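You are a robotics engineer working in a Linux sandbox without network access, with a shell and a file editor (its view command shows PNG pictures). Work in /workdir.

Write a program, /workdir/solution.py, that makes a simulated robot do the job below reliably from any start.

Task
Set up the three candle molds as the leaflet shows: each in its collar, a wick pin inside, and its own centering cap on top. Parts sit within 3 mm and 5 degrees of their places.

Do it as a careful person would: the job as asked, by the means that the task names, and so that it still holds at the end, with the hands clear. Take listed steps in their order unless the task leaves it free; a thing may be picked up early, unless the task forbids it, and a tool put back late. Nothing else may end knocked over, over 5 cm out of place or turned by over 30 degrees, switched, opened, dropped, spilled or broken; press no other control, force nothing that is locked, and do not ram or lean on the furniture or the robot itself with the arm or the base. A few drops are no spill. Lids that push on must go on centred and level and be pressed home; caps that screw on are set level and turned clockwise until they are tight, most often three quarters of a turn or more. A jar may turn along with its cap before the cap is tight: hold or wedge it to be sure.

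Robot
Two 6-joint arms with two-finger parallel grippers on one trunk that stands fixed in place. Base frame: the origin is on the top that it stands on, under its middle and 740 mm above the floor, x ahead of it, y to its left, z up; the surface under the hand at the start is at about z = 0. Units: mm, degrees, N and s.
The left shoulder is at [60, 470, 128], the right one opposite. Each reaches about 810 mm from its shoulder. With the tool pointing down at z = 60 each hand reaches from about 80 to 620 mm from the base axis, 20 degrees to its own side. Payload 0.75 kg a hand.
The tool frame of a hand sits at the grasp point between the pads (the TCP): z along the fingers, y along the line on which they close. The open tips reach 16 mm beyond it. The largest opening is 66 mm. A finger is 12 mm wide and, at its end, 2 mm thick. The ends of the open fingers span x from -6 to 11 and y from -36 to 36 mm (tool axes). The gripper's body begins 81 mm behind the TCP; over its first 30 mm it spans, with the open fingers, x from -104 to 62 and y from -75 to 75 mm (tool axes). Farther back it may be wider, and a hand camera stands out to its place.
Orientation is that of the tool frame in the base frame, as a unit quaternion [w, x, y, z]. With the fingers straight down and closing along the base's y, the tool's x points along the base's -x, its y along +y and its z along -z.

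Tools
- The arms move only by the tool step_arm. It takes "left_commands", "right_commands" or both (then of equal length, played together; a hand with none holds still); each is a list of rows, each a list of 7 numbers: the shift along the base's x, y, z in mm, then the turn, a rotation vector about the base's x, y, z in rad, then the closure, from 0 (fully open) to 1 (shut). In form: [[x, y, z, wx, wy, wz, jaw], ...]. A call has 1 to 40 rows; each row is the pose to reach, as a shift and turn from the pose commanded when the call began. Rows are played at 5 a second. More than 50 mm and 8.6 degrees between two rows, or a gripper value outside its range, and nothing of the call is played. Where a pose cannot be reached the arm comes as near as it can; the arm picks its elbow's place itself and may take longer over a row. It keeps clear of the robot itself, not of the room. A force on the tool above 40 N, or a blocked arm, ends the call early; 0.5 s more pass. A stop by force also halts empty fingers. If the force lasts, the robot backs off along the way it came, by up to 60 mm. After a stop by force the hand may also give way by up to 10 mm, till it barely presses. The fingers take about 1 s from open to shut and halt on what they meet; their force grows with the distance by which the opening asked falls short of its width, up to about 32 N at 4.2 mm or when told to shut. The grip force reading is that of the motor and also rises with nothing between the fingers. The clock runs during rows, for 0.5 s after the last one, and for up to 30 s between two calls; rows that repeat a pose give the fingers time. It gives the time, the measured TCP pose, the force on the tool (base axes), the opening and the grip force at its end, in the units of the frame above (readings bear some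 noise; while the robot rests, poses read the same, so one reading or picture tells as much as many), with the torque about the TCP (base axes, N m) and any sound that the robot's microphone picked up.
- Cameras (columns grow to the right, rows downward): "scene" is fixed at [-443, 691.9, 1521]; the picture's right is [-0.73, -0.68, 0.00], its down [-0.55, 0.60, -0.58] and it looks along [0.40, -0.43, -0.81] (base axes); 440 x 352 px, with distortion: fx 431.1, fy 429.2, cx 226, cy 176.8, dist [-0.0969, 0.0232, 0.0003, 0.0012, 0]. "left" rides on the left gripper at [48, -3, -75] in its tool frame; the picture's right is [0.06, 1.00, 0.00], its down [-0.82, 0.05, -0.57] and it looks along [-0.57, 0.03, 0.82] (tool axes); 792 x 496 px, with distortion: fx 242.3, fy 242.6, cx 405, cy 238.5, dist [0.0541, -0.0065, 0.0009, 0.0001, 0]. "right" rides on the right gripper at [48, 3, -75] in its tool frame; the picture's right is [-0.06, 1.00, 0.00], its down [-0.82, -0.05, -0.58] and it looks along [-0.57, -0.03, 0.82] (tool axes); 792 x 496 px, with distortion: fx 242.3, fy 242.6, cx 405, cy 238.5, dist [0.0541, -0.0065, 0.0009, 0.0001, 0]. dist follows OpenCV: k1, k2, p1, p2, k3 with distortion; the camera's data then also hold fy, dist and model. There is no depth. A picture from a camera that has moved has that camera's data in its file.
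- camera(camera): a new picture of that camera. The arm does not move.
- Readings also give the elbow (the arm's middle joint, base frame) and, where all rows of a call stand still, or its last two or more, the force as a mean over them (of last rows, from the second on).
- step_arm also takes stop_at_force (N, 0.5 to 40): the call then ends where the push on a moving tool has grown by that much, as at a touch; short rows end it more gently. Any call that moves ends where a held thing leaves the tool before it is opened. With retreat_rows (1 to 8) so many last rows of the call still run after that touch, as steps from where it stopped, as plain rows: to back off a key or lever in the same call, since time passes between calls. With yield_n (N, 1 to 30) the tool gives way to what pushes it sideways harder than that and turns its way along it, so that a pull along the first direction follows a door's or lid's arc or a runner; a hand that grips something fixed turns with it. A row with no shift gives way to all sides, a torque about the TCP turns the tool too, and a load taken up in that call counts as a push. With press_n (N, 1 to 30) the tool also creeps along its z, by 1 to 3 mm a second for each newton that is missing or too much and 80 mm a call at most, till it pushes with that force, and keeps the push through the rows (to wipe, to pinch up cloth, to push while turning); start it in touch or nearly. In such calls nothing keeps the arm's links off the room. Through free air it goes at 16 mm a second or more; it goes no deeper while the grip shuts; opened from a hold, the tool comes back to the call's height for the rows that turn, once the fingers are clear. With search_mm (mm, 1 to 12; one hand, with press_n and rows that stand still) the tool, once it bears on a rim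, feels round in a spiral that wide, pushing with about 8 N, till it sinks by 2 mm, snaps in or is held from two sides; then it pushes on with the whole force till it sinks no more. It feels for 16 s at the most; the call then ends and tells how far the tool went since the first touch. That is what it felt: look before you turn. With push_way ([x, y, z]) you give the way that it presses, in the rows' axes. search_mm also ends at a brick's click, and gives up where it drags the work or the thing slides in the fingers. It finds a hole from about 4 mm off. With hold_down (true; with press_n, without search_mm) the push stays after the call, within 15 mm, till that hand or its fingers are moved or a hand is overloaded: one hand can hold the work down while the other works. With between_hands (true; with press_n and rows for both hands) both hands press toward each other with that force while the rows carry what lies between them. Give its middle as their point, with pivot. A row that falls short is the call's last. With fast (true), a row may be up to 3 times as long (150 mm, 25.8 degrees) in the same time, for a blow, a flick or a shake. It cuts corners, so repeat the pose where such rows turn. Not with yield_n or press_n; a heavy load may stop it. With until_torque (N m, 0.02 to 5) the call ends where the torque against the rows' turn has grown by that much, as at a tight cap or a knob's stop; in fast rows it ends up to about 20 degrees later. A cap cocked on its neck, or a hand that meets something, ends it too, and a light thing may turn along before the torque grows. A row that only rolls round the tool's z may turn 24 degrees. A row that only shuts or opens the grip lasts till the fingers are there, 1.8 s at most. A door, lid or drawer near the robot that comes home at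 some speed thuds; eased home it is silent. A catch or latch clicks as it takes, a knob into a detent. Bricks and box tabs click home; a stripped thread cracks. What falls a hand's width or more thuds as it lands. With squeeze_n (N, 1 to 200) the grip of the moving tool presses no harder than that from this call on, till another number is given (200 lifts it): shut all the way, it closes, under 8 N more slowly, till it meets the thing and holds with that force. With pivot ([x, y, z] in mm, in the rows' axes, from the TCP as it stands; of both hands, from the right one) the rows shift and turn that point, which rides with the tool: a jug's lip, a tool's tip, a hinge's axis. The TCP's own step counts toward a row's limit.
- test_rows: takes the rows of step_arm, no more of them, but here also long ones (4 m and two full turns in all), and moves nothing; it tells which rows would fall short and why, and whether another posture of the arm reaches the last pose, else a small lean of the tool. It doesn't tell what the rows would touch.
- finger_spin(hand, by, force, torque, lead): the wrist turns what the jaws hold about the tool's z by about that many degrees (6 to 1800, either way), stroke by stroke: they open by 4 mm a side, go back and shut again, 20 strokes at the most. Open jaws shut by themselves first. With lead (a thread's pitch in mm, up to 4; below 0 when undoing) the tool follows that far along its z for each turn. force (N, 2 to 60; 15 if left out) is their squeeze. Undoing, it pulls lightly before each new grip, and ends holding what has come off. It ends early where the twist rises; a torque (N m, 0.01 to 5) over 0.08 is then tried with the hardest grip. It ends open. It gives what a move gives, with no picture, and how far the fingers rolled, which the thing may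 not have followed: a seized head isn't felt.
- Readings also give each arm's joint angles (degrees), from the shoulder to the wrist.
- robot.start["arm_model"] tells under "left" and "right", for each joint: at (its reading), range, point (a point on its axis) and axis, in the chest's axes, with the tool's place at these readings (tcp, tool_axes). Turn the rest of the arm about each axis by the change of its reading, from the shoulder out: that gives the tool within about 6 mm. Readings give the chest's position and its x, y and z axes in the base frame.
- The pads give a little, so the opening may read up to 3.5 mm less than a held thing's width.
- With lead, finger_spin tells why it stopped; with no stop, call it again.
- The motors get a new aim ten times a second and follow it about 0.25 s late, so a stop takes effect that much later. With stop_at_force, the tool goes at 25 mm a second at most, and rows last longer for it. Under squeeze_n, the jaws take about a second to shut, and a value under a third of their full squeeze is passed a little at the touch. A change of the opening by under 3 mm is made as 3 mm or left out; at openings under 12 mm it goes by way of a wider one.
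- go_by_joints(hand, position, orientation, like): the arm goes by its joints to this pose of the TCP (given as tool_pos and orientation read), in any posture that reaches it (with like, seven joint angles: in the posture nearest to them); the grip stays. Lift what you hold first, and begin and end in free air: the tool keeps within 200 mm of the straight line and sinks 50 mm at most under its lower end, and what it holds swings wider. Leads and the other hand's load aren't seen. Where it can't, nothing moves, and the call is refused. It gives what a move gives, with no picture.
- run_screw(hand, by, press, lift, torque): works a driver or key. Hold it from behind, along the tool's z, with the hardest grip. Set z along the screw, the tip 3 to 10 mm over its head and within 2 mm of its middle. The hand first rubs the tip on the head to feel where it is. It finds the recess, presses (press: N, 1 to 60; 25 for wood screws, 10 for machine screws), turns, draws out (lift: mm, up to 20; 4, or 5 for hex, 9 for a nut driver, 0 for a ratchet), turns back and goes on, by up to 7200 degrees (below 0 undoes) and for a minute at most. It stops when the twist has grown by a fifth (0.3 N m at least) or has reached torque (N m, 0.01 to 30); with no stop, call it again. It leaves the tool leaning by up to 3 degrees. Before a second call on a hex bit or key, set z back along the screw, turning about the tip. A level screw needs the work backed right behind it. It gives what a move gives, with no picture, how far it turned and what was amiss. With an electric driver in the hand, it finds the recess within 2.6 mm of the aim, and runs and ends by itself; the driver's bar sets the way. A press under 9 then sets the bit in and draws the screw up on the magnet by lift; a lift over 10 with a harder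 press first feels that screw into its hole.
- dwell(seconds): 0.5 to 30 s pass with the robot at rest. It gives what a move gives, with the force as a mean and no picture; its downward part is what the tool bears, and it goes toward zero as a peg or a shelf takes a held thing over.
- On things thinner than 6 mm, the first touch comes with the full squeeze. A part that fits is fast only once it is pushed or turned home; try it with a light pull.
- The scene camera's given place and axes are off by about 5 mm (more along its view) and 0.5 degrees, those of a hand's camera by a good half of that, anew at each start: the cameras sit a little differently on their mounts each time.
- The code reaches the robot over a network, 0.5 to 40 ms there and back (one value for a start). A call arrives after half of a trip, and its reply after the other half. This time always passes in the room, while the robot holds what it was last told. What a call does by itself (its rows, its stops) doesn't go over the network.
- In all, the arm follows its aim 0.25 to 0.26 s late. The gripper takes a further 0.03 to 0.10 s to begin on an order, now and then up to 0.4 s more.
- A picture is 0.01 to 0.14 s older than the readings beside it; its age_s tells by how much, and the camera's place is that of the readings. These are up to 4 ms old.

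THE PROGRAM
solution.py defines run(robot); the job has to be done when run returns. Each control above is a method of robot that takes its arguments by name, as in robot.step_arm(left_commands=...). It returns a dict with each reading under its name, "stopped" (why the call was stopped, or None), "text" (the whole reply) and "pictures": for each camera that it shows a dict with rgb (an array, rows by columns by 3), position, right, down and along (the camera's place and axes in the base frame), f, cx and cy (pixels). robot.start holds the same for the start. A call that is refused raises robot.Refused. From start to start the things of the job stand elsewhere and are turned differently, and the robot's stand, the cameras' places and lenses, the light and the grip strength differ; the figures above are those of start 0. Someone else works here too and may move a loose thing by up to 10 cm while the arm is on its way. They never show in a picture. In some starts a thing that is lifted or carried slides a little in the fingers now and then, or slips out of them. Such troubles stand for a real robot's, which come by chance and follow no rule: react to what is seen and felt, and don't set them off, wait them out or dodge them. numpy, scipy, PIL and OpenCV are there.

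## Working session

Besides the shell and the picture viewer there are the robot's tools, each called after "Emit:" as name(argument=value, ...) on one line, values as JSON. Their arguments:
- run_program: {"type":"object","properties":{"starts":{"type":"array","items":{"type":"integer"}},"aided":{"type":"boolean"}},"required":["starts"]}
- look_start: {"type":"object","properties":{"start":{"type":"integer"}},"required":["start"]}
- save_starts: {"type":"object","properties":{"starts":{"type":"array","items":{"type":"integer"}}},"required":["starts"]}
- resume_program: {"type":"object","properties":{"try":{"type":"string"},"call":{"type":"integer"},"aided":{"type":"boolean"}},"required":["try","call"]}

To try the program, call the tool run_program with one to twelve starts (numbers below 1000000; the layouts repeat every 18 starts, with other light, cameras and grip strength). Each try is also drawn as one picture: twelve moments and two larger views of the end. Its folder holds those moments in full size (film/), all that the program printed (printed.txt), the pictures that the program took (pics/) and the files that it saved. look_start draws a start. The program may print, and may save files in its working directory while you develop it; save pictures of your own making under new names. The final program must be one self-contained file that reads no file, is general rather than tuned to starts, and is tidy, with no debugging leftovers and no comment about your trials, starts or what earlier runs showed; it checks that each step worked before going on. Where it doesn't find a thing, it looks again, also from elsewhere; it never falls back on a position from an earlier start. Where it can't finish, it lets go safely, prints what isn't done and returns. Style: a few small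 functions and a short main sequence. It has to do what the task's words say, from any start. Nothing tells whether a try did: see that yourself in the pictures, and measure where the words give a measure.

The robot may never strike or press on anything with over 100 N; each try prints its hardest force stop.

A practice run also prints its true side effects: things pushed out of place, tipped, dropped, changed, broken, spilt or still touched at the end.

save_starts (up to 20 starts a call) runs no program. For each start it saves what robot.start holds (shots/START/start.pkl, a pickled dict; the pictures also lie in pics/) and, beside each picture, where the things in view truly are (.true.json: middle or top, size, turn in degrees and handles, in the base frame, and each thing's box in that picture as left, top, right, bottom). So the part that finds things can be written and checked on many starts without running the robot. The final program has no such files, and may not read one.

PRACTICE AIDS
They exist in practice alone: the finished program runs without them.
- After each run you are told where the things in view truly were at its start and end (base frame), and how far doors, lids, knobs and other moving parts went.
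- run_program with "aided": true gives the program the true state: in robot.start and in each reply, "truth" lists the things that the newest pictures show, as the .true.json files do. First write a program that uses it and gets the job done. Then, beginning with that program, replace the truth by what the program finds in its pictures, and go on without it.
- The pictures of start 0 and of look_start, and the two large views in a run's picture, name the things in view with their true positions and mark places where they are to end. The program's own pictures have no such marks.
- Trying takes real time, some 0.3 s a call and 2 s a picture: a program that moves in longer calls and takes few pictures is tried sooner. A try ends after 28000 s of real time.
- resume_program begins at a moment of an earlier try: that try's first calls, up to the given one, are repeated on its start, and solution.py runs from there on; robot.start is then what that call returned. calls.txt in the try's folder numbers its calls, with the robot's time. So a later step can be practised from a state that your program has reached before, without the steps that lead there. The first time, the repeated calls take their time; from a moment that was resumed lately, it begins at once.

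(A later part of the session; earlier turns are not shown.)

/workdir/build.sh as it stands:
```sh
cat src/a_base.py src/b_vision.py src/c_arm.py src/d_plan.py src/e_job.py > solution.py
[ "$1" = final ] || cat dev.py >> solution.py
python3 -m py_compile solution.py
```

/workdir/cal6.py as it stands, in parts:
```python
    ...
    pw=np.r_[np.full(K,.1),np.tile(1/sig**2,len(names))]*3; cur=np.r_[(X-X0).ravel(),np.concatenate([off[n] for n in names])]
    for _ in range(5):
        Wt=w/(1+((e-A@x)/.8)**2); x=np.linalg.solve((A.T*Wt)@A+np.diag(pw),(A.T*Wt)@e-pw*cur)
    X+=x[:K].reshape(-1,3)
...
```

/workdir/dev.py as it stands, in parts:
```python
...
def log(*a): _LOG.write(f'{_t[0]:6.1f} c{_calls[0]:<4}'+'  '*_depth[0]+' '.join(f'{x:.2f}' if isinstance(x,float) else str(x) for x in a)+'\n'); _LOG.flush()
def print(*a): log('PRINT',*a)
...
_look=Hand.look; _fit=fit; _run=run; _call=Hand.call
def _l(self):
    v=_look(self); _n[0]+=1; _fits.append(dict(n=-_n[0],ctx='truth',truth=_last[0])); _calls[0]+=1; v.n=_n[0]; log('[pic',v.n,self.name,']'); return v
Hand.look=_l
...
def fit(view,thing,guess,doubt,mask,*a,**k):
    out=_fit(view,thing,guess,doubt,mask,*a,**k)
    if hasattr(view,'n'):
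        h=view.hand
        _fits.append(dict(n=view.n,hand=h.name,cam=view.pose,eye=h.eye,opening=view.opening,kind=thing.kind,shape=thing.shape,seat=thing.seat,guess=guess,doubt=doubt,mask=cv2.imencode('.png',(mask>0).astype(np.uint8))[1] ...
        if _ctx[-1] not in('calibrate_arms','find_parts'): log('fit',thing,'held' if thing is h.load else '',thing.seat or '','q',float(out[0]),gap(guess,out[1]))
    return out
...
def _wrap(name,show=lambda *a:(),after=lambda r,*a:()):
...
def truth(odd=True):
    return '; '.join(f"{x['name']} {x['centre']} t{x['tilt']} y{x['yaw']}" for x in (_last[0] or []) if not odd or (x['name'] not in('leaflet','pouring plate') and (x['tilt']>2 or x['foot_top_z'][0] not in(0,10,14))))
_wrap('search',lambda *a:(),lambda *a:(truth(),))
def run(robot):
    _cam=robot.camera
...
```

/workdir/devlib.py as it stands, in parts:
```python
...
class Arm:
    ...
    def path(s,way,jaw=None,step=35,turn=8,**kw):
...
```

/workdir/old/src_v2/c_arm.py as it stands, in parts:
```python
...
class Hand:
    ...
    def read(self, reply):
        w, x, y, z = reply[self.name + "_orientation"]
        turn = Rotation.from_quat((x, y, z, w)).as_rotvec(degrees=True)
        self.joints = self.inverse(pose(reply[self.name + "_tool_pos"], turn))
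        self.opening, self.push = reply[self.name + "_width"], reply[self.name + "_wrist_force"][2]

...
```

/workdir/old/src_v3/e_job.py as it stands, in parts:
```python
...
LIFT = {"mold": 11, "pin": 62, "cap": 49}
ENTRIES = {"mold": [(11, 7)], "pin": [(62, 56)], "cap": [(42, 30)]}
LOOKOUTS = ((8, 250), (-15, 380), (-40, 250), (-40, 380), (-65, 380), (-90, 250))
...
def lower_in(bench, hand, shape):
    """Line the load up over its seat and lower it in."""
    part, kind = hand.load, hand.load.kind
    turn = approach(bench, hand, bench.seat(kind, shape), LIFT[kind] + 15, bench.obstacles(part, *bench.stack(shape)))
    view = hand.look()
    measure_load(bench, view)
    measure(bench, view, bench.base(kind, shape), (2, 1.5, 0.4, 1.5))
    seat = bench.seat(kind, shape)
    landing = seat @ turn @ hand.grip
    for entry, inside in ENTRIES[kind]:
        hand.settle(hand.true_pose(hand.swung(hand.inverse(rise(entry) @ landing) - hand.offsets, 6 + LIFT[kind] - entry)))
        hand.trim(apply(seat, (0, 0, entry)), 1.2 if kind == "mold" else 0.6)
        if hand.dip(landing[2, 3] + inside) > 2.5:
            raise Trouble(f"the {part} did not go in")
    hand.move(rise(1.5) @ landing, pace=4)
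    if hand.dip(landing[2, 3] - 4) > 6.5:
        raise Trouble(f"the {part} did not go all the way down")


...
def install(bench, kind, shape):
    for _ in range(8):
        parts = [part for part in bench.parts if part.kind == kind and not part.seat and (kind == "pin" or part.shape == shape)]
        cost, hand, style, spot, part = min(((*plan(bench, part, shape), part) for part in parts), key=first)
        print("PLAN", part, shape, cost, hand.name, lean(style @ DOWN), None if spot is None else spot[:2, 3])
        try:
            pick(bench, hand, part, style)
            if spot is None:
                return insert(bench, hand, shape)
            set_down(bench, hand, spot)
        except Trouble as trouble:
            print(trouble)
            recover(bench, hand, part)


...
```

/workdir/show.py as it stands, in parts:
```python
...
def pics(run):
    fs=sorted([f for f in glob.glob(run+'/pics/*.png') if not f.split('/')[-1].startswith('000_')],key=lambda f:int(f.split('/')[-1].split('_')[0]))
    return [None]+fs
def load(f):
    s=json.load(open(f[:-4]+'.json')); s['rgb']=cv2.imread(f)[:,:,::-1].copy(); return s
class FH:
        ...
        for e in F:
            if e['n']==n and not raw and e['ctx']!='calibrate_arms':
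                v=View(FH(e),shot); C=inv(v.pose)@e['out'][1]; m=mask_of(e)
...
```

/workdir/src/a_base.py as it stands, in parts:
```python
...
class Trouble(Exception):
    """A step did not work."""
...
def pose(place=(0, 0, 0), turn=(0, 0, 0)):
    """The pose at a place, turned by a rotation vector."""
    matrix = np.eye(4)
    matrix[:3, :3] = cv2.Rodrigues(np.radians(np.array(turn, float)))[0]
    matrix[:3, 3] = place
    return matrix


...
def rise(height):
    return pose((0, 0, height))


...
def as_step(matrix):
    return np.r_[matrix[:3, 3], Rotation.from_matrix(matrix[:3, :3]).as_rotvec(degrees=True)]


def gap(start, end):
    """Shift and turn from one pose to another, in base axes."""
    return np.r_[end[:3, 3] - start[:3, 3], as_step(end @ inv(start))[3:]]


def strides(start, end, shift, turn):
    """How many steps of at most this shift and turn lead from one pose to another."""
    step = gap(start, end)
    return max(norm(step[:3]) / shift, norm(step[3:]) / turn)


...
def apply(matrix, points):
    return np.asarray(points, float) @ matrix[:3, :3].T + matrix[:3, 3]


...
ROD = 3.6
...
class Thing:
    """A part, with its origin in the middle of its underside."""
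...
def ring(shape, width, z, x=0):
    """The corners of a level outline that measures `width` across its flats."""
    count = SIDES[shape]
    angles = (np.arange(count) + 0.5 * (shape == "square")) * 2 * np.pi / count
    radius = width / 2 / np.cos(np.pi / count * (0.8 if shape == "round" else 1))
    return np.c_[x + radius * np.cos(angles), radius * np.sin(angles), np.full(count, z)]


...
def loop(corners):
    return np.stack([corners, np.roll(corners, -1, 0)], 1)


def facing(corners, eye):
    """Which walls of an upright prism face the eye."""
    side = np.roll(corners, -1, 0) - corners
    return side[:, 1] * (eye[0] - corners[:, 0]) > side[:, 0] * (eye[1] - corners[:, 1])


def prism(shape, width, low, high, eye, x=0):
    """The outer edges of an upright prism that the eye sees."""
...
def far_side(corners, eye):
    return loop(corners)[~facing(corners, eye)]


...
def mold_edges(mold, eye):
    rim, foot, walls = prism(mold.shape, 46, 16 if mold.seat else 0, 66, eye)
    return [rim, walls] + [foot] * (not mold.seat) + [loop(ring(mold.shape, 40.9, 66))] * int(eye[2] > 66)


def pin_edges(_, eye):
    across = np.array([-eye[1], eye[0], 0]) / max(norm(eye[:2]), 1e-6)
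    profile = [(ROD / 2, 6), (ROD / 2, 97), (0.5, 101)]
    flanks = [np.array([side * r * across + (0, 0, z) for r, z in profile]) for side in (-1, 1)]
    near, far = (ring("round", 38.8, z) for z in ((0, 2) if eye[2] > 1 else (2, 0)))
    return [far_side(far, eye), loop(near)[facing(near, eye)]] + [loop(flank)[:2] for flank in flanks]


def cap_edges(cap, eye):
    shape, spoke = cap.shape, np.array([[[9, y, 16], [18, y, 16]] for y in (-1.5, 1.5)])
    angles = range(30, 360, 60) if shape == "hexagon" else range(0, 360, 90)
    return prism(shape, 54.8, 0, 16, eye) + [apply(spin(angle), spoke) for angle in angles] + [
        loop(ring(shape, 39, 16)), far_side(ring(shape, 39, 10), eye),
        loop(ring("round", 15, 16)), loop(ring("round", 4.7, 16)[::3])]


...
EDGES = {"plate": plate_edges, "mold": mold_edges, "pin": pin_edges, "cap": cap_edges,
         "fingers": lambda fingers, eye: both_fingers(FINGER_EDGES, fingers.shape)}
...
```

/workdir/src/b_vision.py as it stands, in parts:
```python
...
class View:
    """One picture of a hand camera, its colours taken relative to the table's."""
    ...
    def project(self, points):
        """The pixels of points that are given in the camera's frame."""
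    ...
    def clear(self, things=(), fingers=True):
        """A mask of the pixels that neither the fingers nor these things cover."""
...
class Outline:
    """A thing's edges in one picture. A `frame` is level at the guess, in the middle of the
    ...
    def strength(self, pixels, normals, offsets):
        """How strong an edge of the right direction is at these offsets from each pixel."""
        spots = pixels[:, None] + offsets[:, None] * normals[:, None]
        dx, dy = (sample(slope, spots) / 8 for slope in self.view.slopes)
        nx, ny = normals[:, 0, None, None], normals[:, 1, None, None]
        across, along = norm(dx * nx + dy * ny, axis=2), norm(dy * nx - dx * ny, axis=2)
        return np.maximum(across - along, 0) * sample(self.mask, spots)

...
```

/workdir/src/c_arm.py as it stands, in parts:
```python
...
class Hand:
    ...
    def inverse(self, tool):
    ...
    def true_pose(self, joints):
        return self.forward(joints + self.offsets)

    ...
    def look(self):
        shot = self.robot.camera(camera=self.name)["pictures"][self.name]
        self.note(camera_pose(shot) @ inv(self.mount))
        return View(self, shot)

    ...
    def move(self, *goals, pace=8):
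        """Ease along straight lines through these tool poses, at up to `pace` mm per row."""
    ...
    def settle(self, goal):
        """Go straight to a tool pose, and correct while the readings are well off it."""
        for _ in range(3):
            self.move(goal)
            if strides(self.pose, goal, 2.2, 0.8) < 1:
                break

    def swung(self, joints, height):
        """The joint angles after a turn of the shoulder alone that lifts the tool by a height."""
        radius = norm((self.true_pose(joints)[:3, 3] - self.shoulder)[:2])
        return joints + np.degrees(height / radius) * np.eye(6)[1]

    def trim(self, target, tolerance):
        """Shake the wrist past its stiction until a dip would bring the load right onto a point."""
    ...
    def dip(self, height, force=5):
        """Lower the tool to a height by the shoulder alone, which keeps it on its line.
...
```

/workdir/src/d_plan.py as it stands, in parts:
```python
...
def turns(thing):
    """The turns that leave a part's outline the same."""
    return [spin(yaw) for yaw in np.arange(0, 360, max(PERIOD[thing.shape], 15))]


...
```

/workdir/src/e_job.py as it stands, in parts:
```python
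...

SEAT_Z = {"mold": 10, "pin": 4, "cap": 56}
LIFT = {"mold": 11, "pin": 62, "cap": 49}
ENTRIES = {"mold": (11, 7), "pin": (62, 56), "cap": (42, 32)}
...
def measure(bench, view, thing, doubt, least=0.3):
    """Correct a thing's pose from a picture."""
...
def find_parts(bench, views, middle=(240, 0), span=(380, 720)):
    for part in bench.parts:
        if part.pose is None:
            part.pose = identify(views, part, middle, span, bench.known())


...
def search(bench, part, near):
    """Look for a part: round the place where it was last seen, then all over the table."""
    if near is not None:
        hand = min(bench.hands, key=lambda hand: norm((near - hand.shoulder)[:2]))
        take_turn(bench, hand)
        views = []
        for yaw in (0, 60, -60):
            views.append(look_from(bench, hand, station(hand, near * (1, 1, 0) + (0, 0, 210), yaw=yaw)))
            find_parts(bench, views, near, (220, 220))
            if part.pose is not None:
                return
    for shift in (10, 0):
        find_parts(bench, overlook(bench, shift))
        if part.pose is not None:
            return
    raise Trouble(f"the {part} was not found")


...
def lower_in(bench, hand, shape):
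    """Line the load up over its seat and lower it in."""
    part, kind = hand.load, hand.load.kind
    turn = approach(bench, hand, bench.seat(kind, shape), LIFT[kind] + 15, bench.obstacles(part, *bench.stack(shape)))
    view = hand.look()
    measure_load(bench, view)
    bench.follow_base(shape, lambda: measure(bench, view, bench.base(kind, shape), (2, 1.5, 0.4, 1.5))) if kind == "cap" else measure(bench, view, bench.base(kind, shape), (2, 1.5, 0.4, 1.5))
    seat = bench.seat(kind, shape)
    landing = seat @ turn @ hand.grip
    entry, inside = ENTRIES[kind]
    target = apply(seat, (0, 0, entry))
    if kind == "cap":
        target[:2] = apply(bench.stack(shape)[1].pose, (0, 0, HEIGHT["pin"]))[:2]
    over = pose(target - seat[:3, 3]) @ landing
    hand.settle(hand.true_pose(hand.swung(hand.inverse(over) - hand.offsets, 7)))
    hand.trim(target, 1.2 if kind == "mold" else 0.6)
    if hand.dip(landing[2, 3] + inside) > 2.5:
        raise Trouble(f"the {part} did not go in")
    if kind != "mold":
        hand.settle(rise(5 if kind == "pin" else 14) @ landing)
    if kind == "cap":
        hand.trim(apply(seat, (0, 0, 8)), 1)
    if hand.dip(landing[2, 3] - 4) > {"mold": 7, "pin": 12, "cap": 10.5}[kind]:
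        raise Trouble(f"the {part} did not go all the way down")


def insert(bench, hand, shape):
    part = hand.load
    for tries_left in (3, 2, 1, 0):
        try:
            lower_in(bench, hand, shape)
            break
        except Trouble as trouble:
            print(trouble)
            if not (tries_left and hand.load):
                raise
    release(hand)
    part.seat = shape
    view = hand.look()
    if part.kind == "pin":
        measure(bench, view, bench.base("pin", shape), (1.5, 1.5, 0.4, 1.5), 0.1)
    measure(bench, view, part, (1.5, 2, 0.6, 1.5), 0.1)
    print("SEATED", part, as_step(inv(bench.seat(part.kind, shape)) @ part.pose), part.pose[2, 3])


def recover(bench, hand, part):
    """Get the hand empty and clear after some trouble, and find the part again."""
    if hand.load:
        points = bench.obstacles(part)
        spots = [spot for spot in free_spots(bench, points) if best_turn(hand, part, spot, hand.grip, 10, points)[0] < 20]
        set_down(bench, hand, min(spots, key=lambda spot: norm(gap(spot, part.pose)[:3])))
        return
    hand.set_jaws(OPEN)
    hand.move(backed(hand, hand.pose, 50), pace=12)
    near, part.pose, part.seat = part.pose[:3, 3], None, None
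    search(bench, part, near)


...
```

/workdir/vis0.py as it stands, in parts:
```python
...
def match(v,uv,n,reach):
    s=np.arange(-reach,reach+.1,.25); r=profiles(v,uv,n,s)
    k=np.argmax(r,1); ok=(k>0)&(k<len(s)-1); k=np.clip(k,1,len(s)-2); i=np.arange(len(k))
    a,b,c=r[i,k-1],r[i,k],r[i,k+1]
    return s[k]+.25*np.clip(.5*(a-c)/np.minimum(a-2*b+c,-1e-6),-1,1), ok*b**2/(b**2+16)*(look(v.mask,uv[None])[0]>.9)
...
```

View /workdir/tmp/a.png

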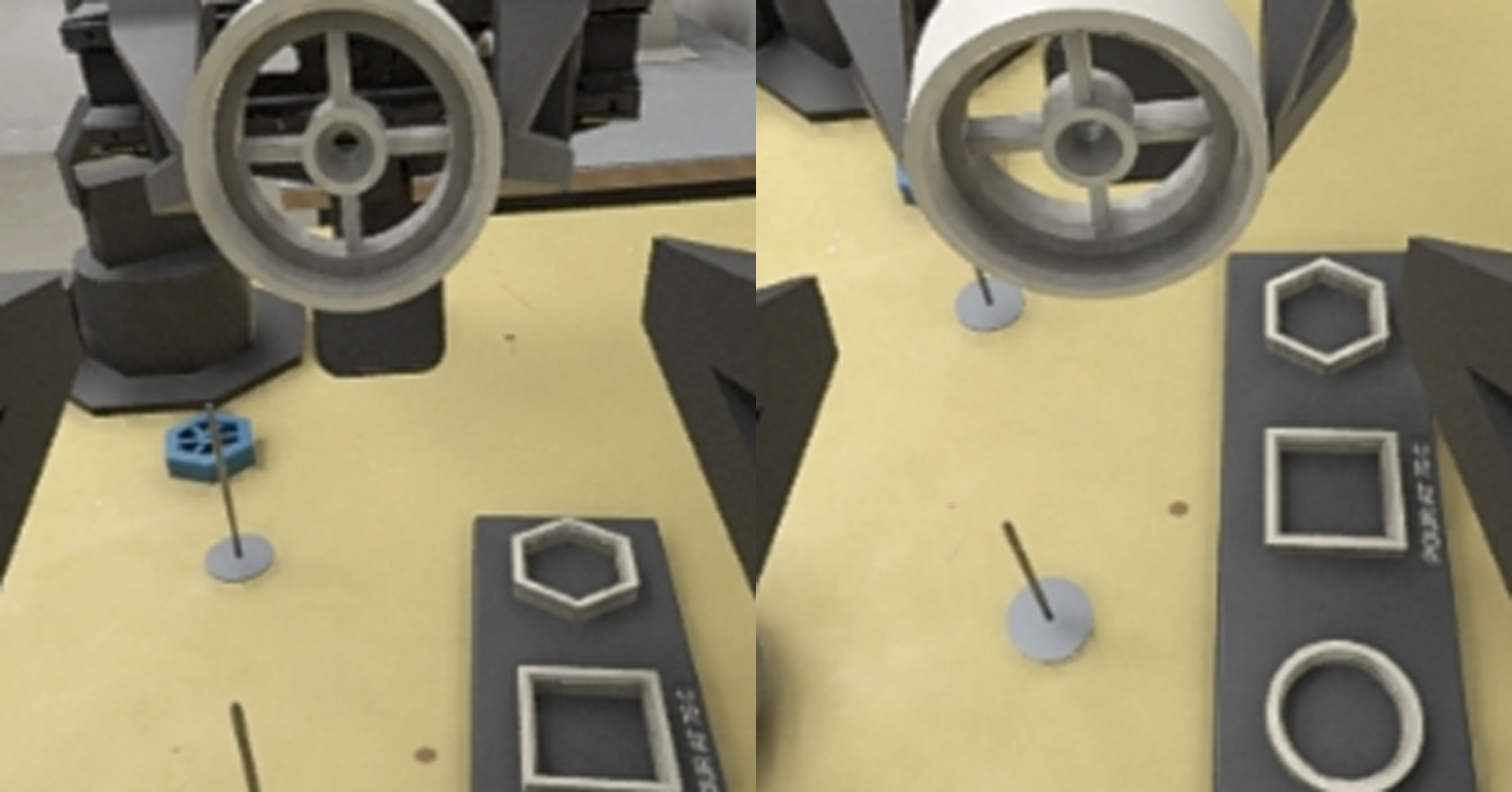

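```bash
cd /workdir; cat > tmp/under.py <<'E'
import sys; sys.path.insert(0,'.')
from show import *
run='runs/019_start3'; F=[e for e in pickle.load(open(run+'/fits.pkl','rb')) if e['ctx']!='truth']; P=pics(run)
e0=[e for e in F if e['hand']=='right'][0]
def model(_,eye): return prism('round',54.8,0,16,eye)
EDGES['cap']=model
views=[]
for n in(22,23):
    shot=load(P[n]); v=View(FH(dict(e0,cam=np.eye(4),opening=66)),shot)
    im=shot['rgb'].astype(float)
    # hand-picked start: outer ring centre/size in the crop
    c,r={22:((343/3.6+300,140/3.6+110),158/3.6),23:(((1087-756)/3.6+300,152/3.6+110),180/3.6)}[n]
    d=242.3*27.4/r; ray=np.array([(c[0]-shot['cx'])/242.3,(c[1]-shot['cy'])/242.3,1])*d
    best=[]
    for tilt in range(-50,51,5):
        g=pose(ray,(tilt,0,0)); t=Thing('cap','round',g)
        best.append(fit(v,t,g,(2,4,3,.01),np.ones(im.shape[:2],np.float32),2)+(tilt,))
    q,g,t=max(best,key=first); print(n,q,t,as_step(g).round(1)); views.append((v,g))
    o=Outline(v,Thing('cap','round',g),g,np.ones(im.shape[:2],np.float32))
    res=[]
    for D in np.arange(36,54,.4):
        for z in np.arange(0,16.1,.5):
            R=ring('round',D,z); pts=np.concatenate([R*(1-s)+np.roll(R,1,0)*s for s in(.25,.5,.75)]); dirs=np.tile(np.roll(R,1,0)-R,(3,1))
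            px=v.project(apply(g,pts)); al=v.project(apply(g,pts+.01*dirs))-px; nn=al[:,::-1]*(-1,1)/norm(al,axis=1,keepdims=True)
            s=o.strength(px,nn,np.array([0.]))[:,0]; res.append((np.mean(s/(s+6)),D,z))
    M=np.array([r[0] for r in res]).reshape(-1,33); from scipy.ndimage import maximum_filter
    pk=[(round(M[i,j],2),round(36+.4*i,1),j*.5) for i,j in zip(*np.where(M==maximum_filter(M,3)))]
    print([tuple(map(float,p)) for p in sorted(pk,reverse=True)[:6]])
E
python3 tmp/under.py
```

```text
22 0.7322875920833561 40 [ -6.3 -51.4 151.1  36.4  -0.5   0.2]
[(0.8, 46.4, 5.0), (0.71, 53.6, 0.0), (0.69, 39.6, 6.0), (0.66, 45.2, 14.0), (0.65, 44.4, 14.5), (0.64, 51.2, 12.5)]
23 0.49314818130520627 -20 [ -7.1 -48.6 133.4 -21.9  -3.2  -0.6]
[(0.77, 45.6, 0.0), (0.72, 51.2, 3.0), (0.72, 50.0, 2.0), (0.7, 53.6, 0.0), (0.56, 44.0, 2.0), (0.52, 46.4, 4.0)]
```

```bash
cd /workdir
grep -B3 SEATED runs/019_start1/log.txt | grep fit | cut -c1-120; grep -A16 "^ 416.0 c266     dip ->" runs/019_start1/log.txt | cut -c1-110; grep -E "^ *[0-9.]+ c[0-9]+ *(PICK|INSERT|SET_DOWN)" runs/019_start1/log.txt | cut -c1-70
```

```text
 127.2 c71    fit round mold  round q 0.66 [ 0.5  1.7  0.6  0.4 -0.1 -0.1]
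 164.1 c100   fit square mold  square q 0.55 [ 0.5  0.5 -0.5  1.2 -0.2  0.2]
 201.3 c131   fit hexagon mold  hexagon q 0.61 [ 0.2  0.1 -1.1  0.9 -0.5 -0.2]
 251.9 c165   fit round mold  round q 0.71 [-0.1 -0.4 -1.  -0.1 -0.   0.1]
 251.9 c165   fit pin  round q 0.37 [-0.7  0.3  0.4  0.3  0.  -0. ]
 303.2 c198   fit square mold  square q 0.58 [-0.  -0.1 -1.  -0.1 -0.   0. ]
 303.2 c198   fit pin  square q 0.19 [-1.  -0.3 -0.3  0.  -0.   0. ]
 388.3 c248   fit hexagon mold  hexagon q 0.60 [-0.2  0.4  0.4 -0.1 -0.2 -0.1]
 388.3 c248   fit pin  hexagon q 0.21 [ 1.2 -0.4 -0.3  0.1 -0.3 -0. ]
 450.8 c301   fit round cap  round q 0.63 [-1.8  0.8  0.5 -0.1 -0.1  0.3]
 500.1 c341   fit square cap  square q 0.47 [-0.1 -0.1  0.2 -0.7  0.2 -0.4]
 582.4 c397   fit hexagon cap  hexagon q 0.54 [ 0.2 -2.8 -0.1  0.9 -0.5  0.1]
 416.0 c266     dip -> -0.05 F 2.00
 416.0 c266     settle
 417.1 c267     . [  0.3   1.7 -32.9  -0.5   1.   -0.4] F 2.60 w 54.20
 417.9 c268     . [ -0.3   0.4 -30.2  -0.6   1.   -0.8] F -3.60 w 54.20
 418.6 c269     . [ -1.2  -0.7 -27.9  -0.7   0.9  -0.4] F -3.20 w 54.20
 418.6 c269     settled [-0.8 -0.6  0.   0.   0.1 -0. ]
 418.6 c269     trim
 421.0 c270     . [-0.3 -0.4  7.5 -0.7  0.8 -0.1] F -1.40 w 54.20
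 421.0 c270     dip
 421.9 c271     . [ 0.  -0.9  7.5 -0.8  0.7 -0.2] F 0.00 w 54.20
 422.6 c272     . [ 0.6 -0.5  7.2 -0.8  0.8 -0.2] F 1.90 w 54.20
 423.4 c273     . [ 0.6 -0.2  3.7 -0.4  0.9 -0.1] F -0.10 w 54.20
 424.1 c274     . [ 0.8  0.2  1.7 -0.1  0.9 -0.1] F 2.50 w 54.20
 424.8 c275     . [ 1.   0.6  0.9  0.   0.9 -0.1] F 4.90 w 54.20
 425.6 c276     . [ 1.   0.8  0.5  0.   1.1 -0.1] F 9.70 w 54.20
 425.6 c276     dip -> 12.48 F 9.70
 425.6 c276     TROUBLE the round cap did not go all the way down
  66.2 c42  PICK right round mold [ 439.4 -184.5   -0.4]
 102.5 c52  INSERT right round mold round
 127.2 c71  PICK right square mold [ 293.7 -277.3   -0.6]
 138.8 c80  INSERT right square mold square
 164.1 c100 PICK right hexagon mold [404.1 -91.5  -2.3]
 176.0 c111 INSERT right hexagon mold hexagon
 201.3 c131 PICK left pin [123.2  84.9  -0.6]
 219.6 c141 INSERT left pin round
 251.9 c165 PICK right pin [416.1  -3.4  -0.2]
 273.0 c178 INSERT right pin square
 303.2 c198 PICK left pin [115.8 349.1  -0.2]
 322.1 c209 SET_DOWN left pin [140.  40.   0.]
 337.7 c218 PICK right pin [138.2  41.   -0.6]
 359.5 c230 INSERT right pin hexagon
 388.3 c248 PICK left round cap [306.1 188.8  -0.5]
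 405.7 c258 INSERT left round cap round
 450.8 c301 PICK left square cap [194.1 212.3   0.5]
 463.1 c310 INSERT left square cap square
 500.1 c341 PICK left hexagon cap [428.5 161.8   0.2]
 513.1 c350 SET_DOWN left hexagon cap [120. 100.   0.]
 528.9 c360 PICK right hexagon cap [117.5 101.   -1.5]
 552.8 c372 INSERT right hexagon cap hexagon
```

```bash
cd /workdir; sed -i "s/if e\['n'\]==n and not raw and e\['ctx'\]!='calibrate_arms':/if e['n']==n and not raw and e['ctx'] not in('calibrate_arms','truth'):/" show.py; for c in c165 c198 c248 c301 c341 c397; do grep " $c *\[pic" runs/019_start1/log.txt | awk '{printf "%s ", $4}'; done > tmp/n.txt; cat tmp/n.txt; python3 show.py 019_start1 $(cat tmp/n.txt) -c -r
```

```text
38 43 53 59 64 74 
```

View /workdir/tmp/a.png

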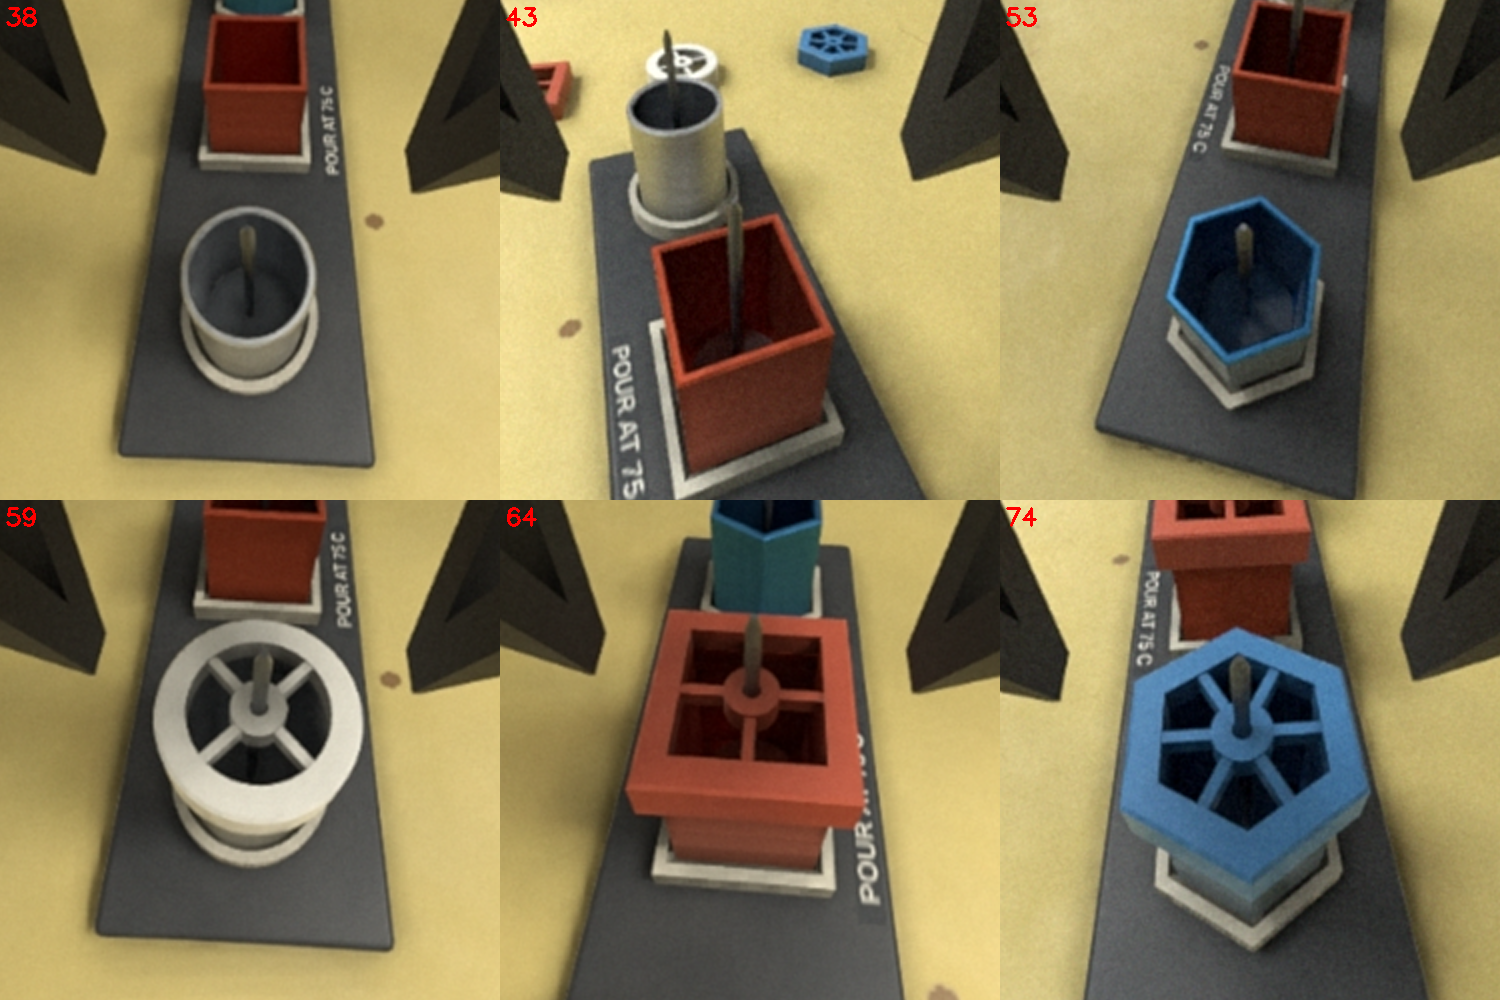

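```bash
cd /workdir; cp old/src_v3/e_job.py src/e_job.py; python3 - <<'E'
a=open('src/a_base.py').read()
a=a.replace('''def pin_edges(_, eye):''','''def pin_edges(pin, eye):''').replace("profile = [(ROD / 2, 6),","profile = [(ROD / 2, 50 if pin.seat else 6),")
a=a.replace('''    return [far_side(far, eye), loop(near)[facing(near, eye)]] + [loop(flank)[:2] for flank in flanks]''','''    return [far_side(far, eye), loop(near)[facing(near, eye)]] * (not pin.seat) + [loop(flank)[:2] for flank in flanks]''')
a=a.replace('far_side(ring(shape, 39, 10), eye)','far_side(ring(shape, 39, 7), eye)').replace('prism(mold.shape, 46, 16','prism(mold.shape, 45.7, 16').replace('40.9','40.7')
open('src/a_base.py','w').write(a)
e=open('src/e_job.py').read()
e=e.replace('"cap": 56}','"cap": 59}').replace('"cap": 49}','"cap": 46}').replace('ENTRIES = {"mold": [(11, 7)], "pin": [(62, 56)], "cap": [(42, 30)]}','RIM = {"mold": 11, "pin": 62, "cap": 7}')
i=e.index("    for entry, inside in ENTRIES[kind]:"); j=e.index("def insert(")
e=e[:i]+'''    if kind == "cap":
        hand.settle(rise(LIFT[kind] + 4) @ landing)
    hand.settle(hand.true_pose(hand.swung(hand.inverse(rise(RIM[kind]) @ landing) - hand.offsets, 7)))
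    hand.trim(apply(seat, (0, 0, RIM[kind])), 0.6 if kind == "pin" else 1)
    if kind == "pin":
        if hand.dip(landing[2, 3] + RIM[kind] - 6) > 2.5:
            raise Trouble(f"the {part} did not go in")
        hand.move(rise(6) @ landing, pace=4)
    if hand.dip(landing[2, 3] - 4) - 4 > {"mold": 4, "pin": 8, "cap": 3}[kind]:
        raise Trouble(f"the {part} did not go all the way down")


'''+e[j:]
e=e.replace('''    part.seat = shape
    view = hand.look()
    measure(bench, view, part, (1.5, 2, 0.6, 1.5), 0.1)
''','''    if not confirm(bench, hand.look(), part, shape):
        raise Trouble(f"the {part} does not sit right")
''')
e=e.replace('''def insert(''','''def confirm(bench, view, part, shape):
    """Whether a picture shows a part in its seat; if so, it is noted there."""
    seat = bench.seat(part.kind, shape)
    guess = min((seat @ turn for turn in turns(part)), key=lambda place: strides(place, part.pose, 1e6, 1))
    trial = Thing(part.kind, part.shape, guess, shape)
    quality, seen = fit(view, trial, guess, (1.5, 2, 1, 2 if part.shape != "round" else 8), view.clear(), 3)
    step = as_step(inv(guess) @ seen)
    print("CONFIRM", part, quality, step)
    if quality > 0.25 and norm(step[:2]) < 3.5 and abs(step[2]) < 3.5 and norm(step[3:5]) < 3.5:
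        part.pose, part.seat = seen, shape
    return part.seat


def insert(''')
e=e.replace('''def recover(bench, hand, part):''','''def recover(bench, hand, part, shape):''').replace('''    near, part.pose, part.seat = part.pose[:3, 3], None, None
''','''    if norm(gap(part.pose, bench.seat(part.kind, shape))[:2]) < 60 and confirm(bench, hand.look(), part, shape):
        return
    near, part.pose, part.seat = part.pose[:3, 3], None, None
''')
e=e.replace('''    for _ in range(8):
        parts =''','''    for _ in range(5):
        parts =''').replace('''            recover(bench, hand, part)
''','''            recover(bench, hand, part, shape)
            if part.seat:
                return
    raise Trouble("gave up")
''').replace('''    for shift in (10, 0):
        find_parts(bench, overlook''','''    for shift in (10,):
        find_parts(bench, overlook''')
open('src/e_job.py','w').write(e)
d=open('dev.py').read()
d=d.replace("_wrap('search',lambda *a:(),lambda *a:(truth(),))\n","")
d=d.replace("log('[pic',v.n,self.name,']')","log('[pic',v.n,self.name,']',truth())")
d=d.replace("x['foot_top_z'][0] not in(0,10,14))","x['foot_top_z'][0] not in(0,10,14,69)) and not any(h.load and h.load.kind in x['name'] and norm(h.load.pose[:2,3]-x['centre'][:2])<15 for h in _hands)")
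d=d.replace("def _l(self):","_hands=set()\ndef _l(self):\n    _hands.add(self)")
open('dev.py','w').write(d)
E
sh build.sh; cat > summ.py <<'E'
import sys,glob,re
for f in sorted(glob.glob(f'runs/{sys.argv[1]}_start*/log.txt'),key=lambda f:int(f.split('start')[1].split('/')[0])):
    L=open(f).read().split('\n'); print('==',f.split('/')[1],[l[-16:] for l in L if 'END real' in l],L[-2][:12] if len(L)>1 else ''); last=''; ctx=''
    for l in L:
        m=l[12:].strip()
        if re.match('PICK|INSERT|SET_DOWN',m): ctx=m[:34]
        if (m.startswith('TROUBLE') or (m.startswith('[pic') and m.split(']',1)[1].strip()) or 'Error' in l) :
            m=re.sub(r'the commanded.*|stopped in|the \w+ arm stopped:|\(\w+ hand\)|TROUBLE ','',m); k=re.sub(r'\[pic \d+ \w+ \]','',m)
            if k!=last: print('  ',l[:12].split()[-1] if l[:12].split() else '',ctx,'|',m[:150]); last=k
E
```

```text
(no output)
```

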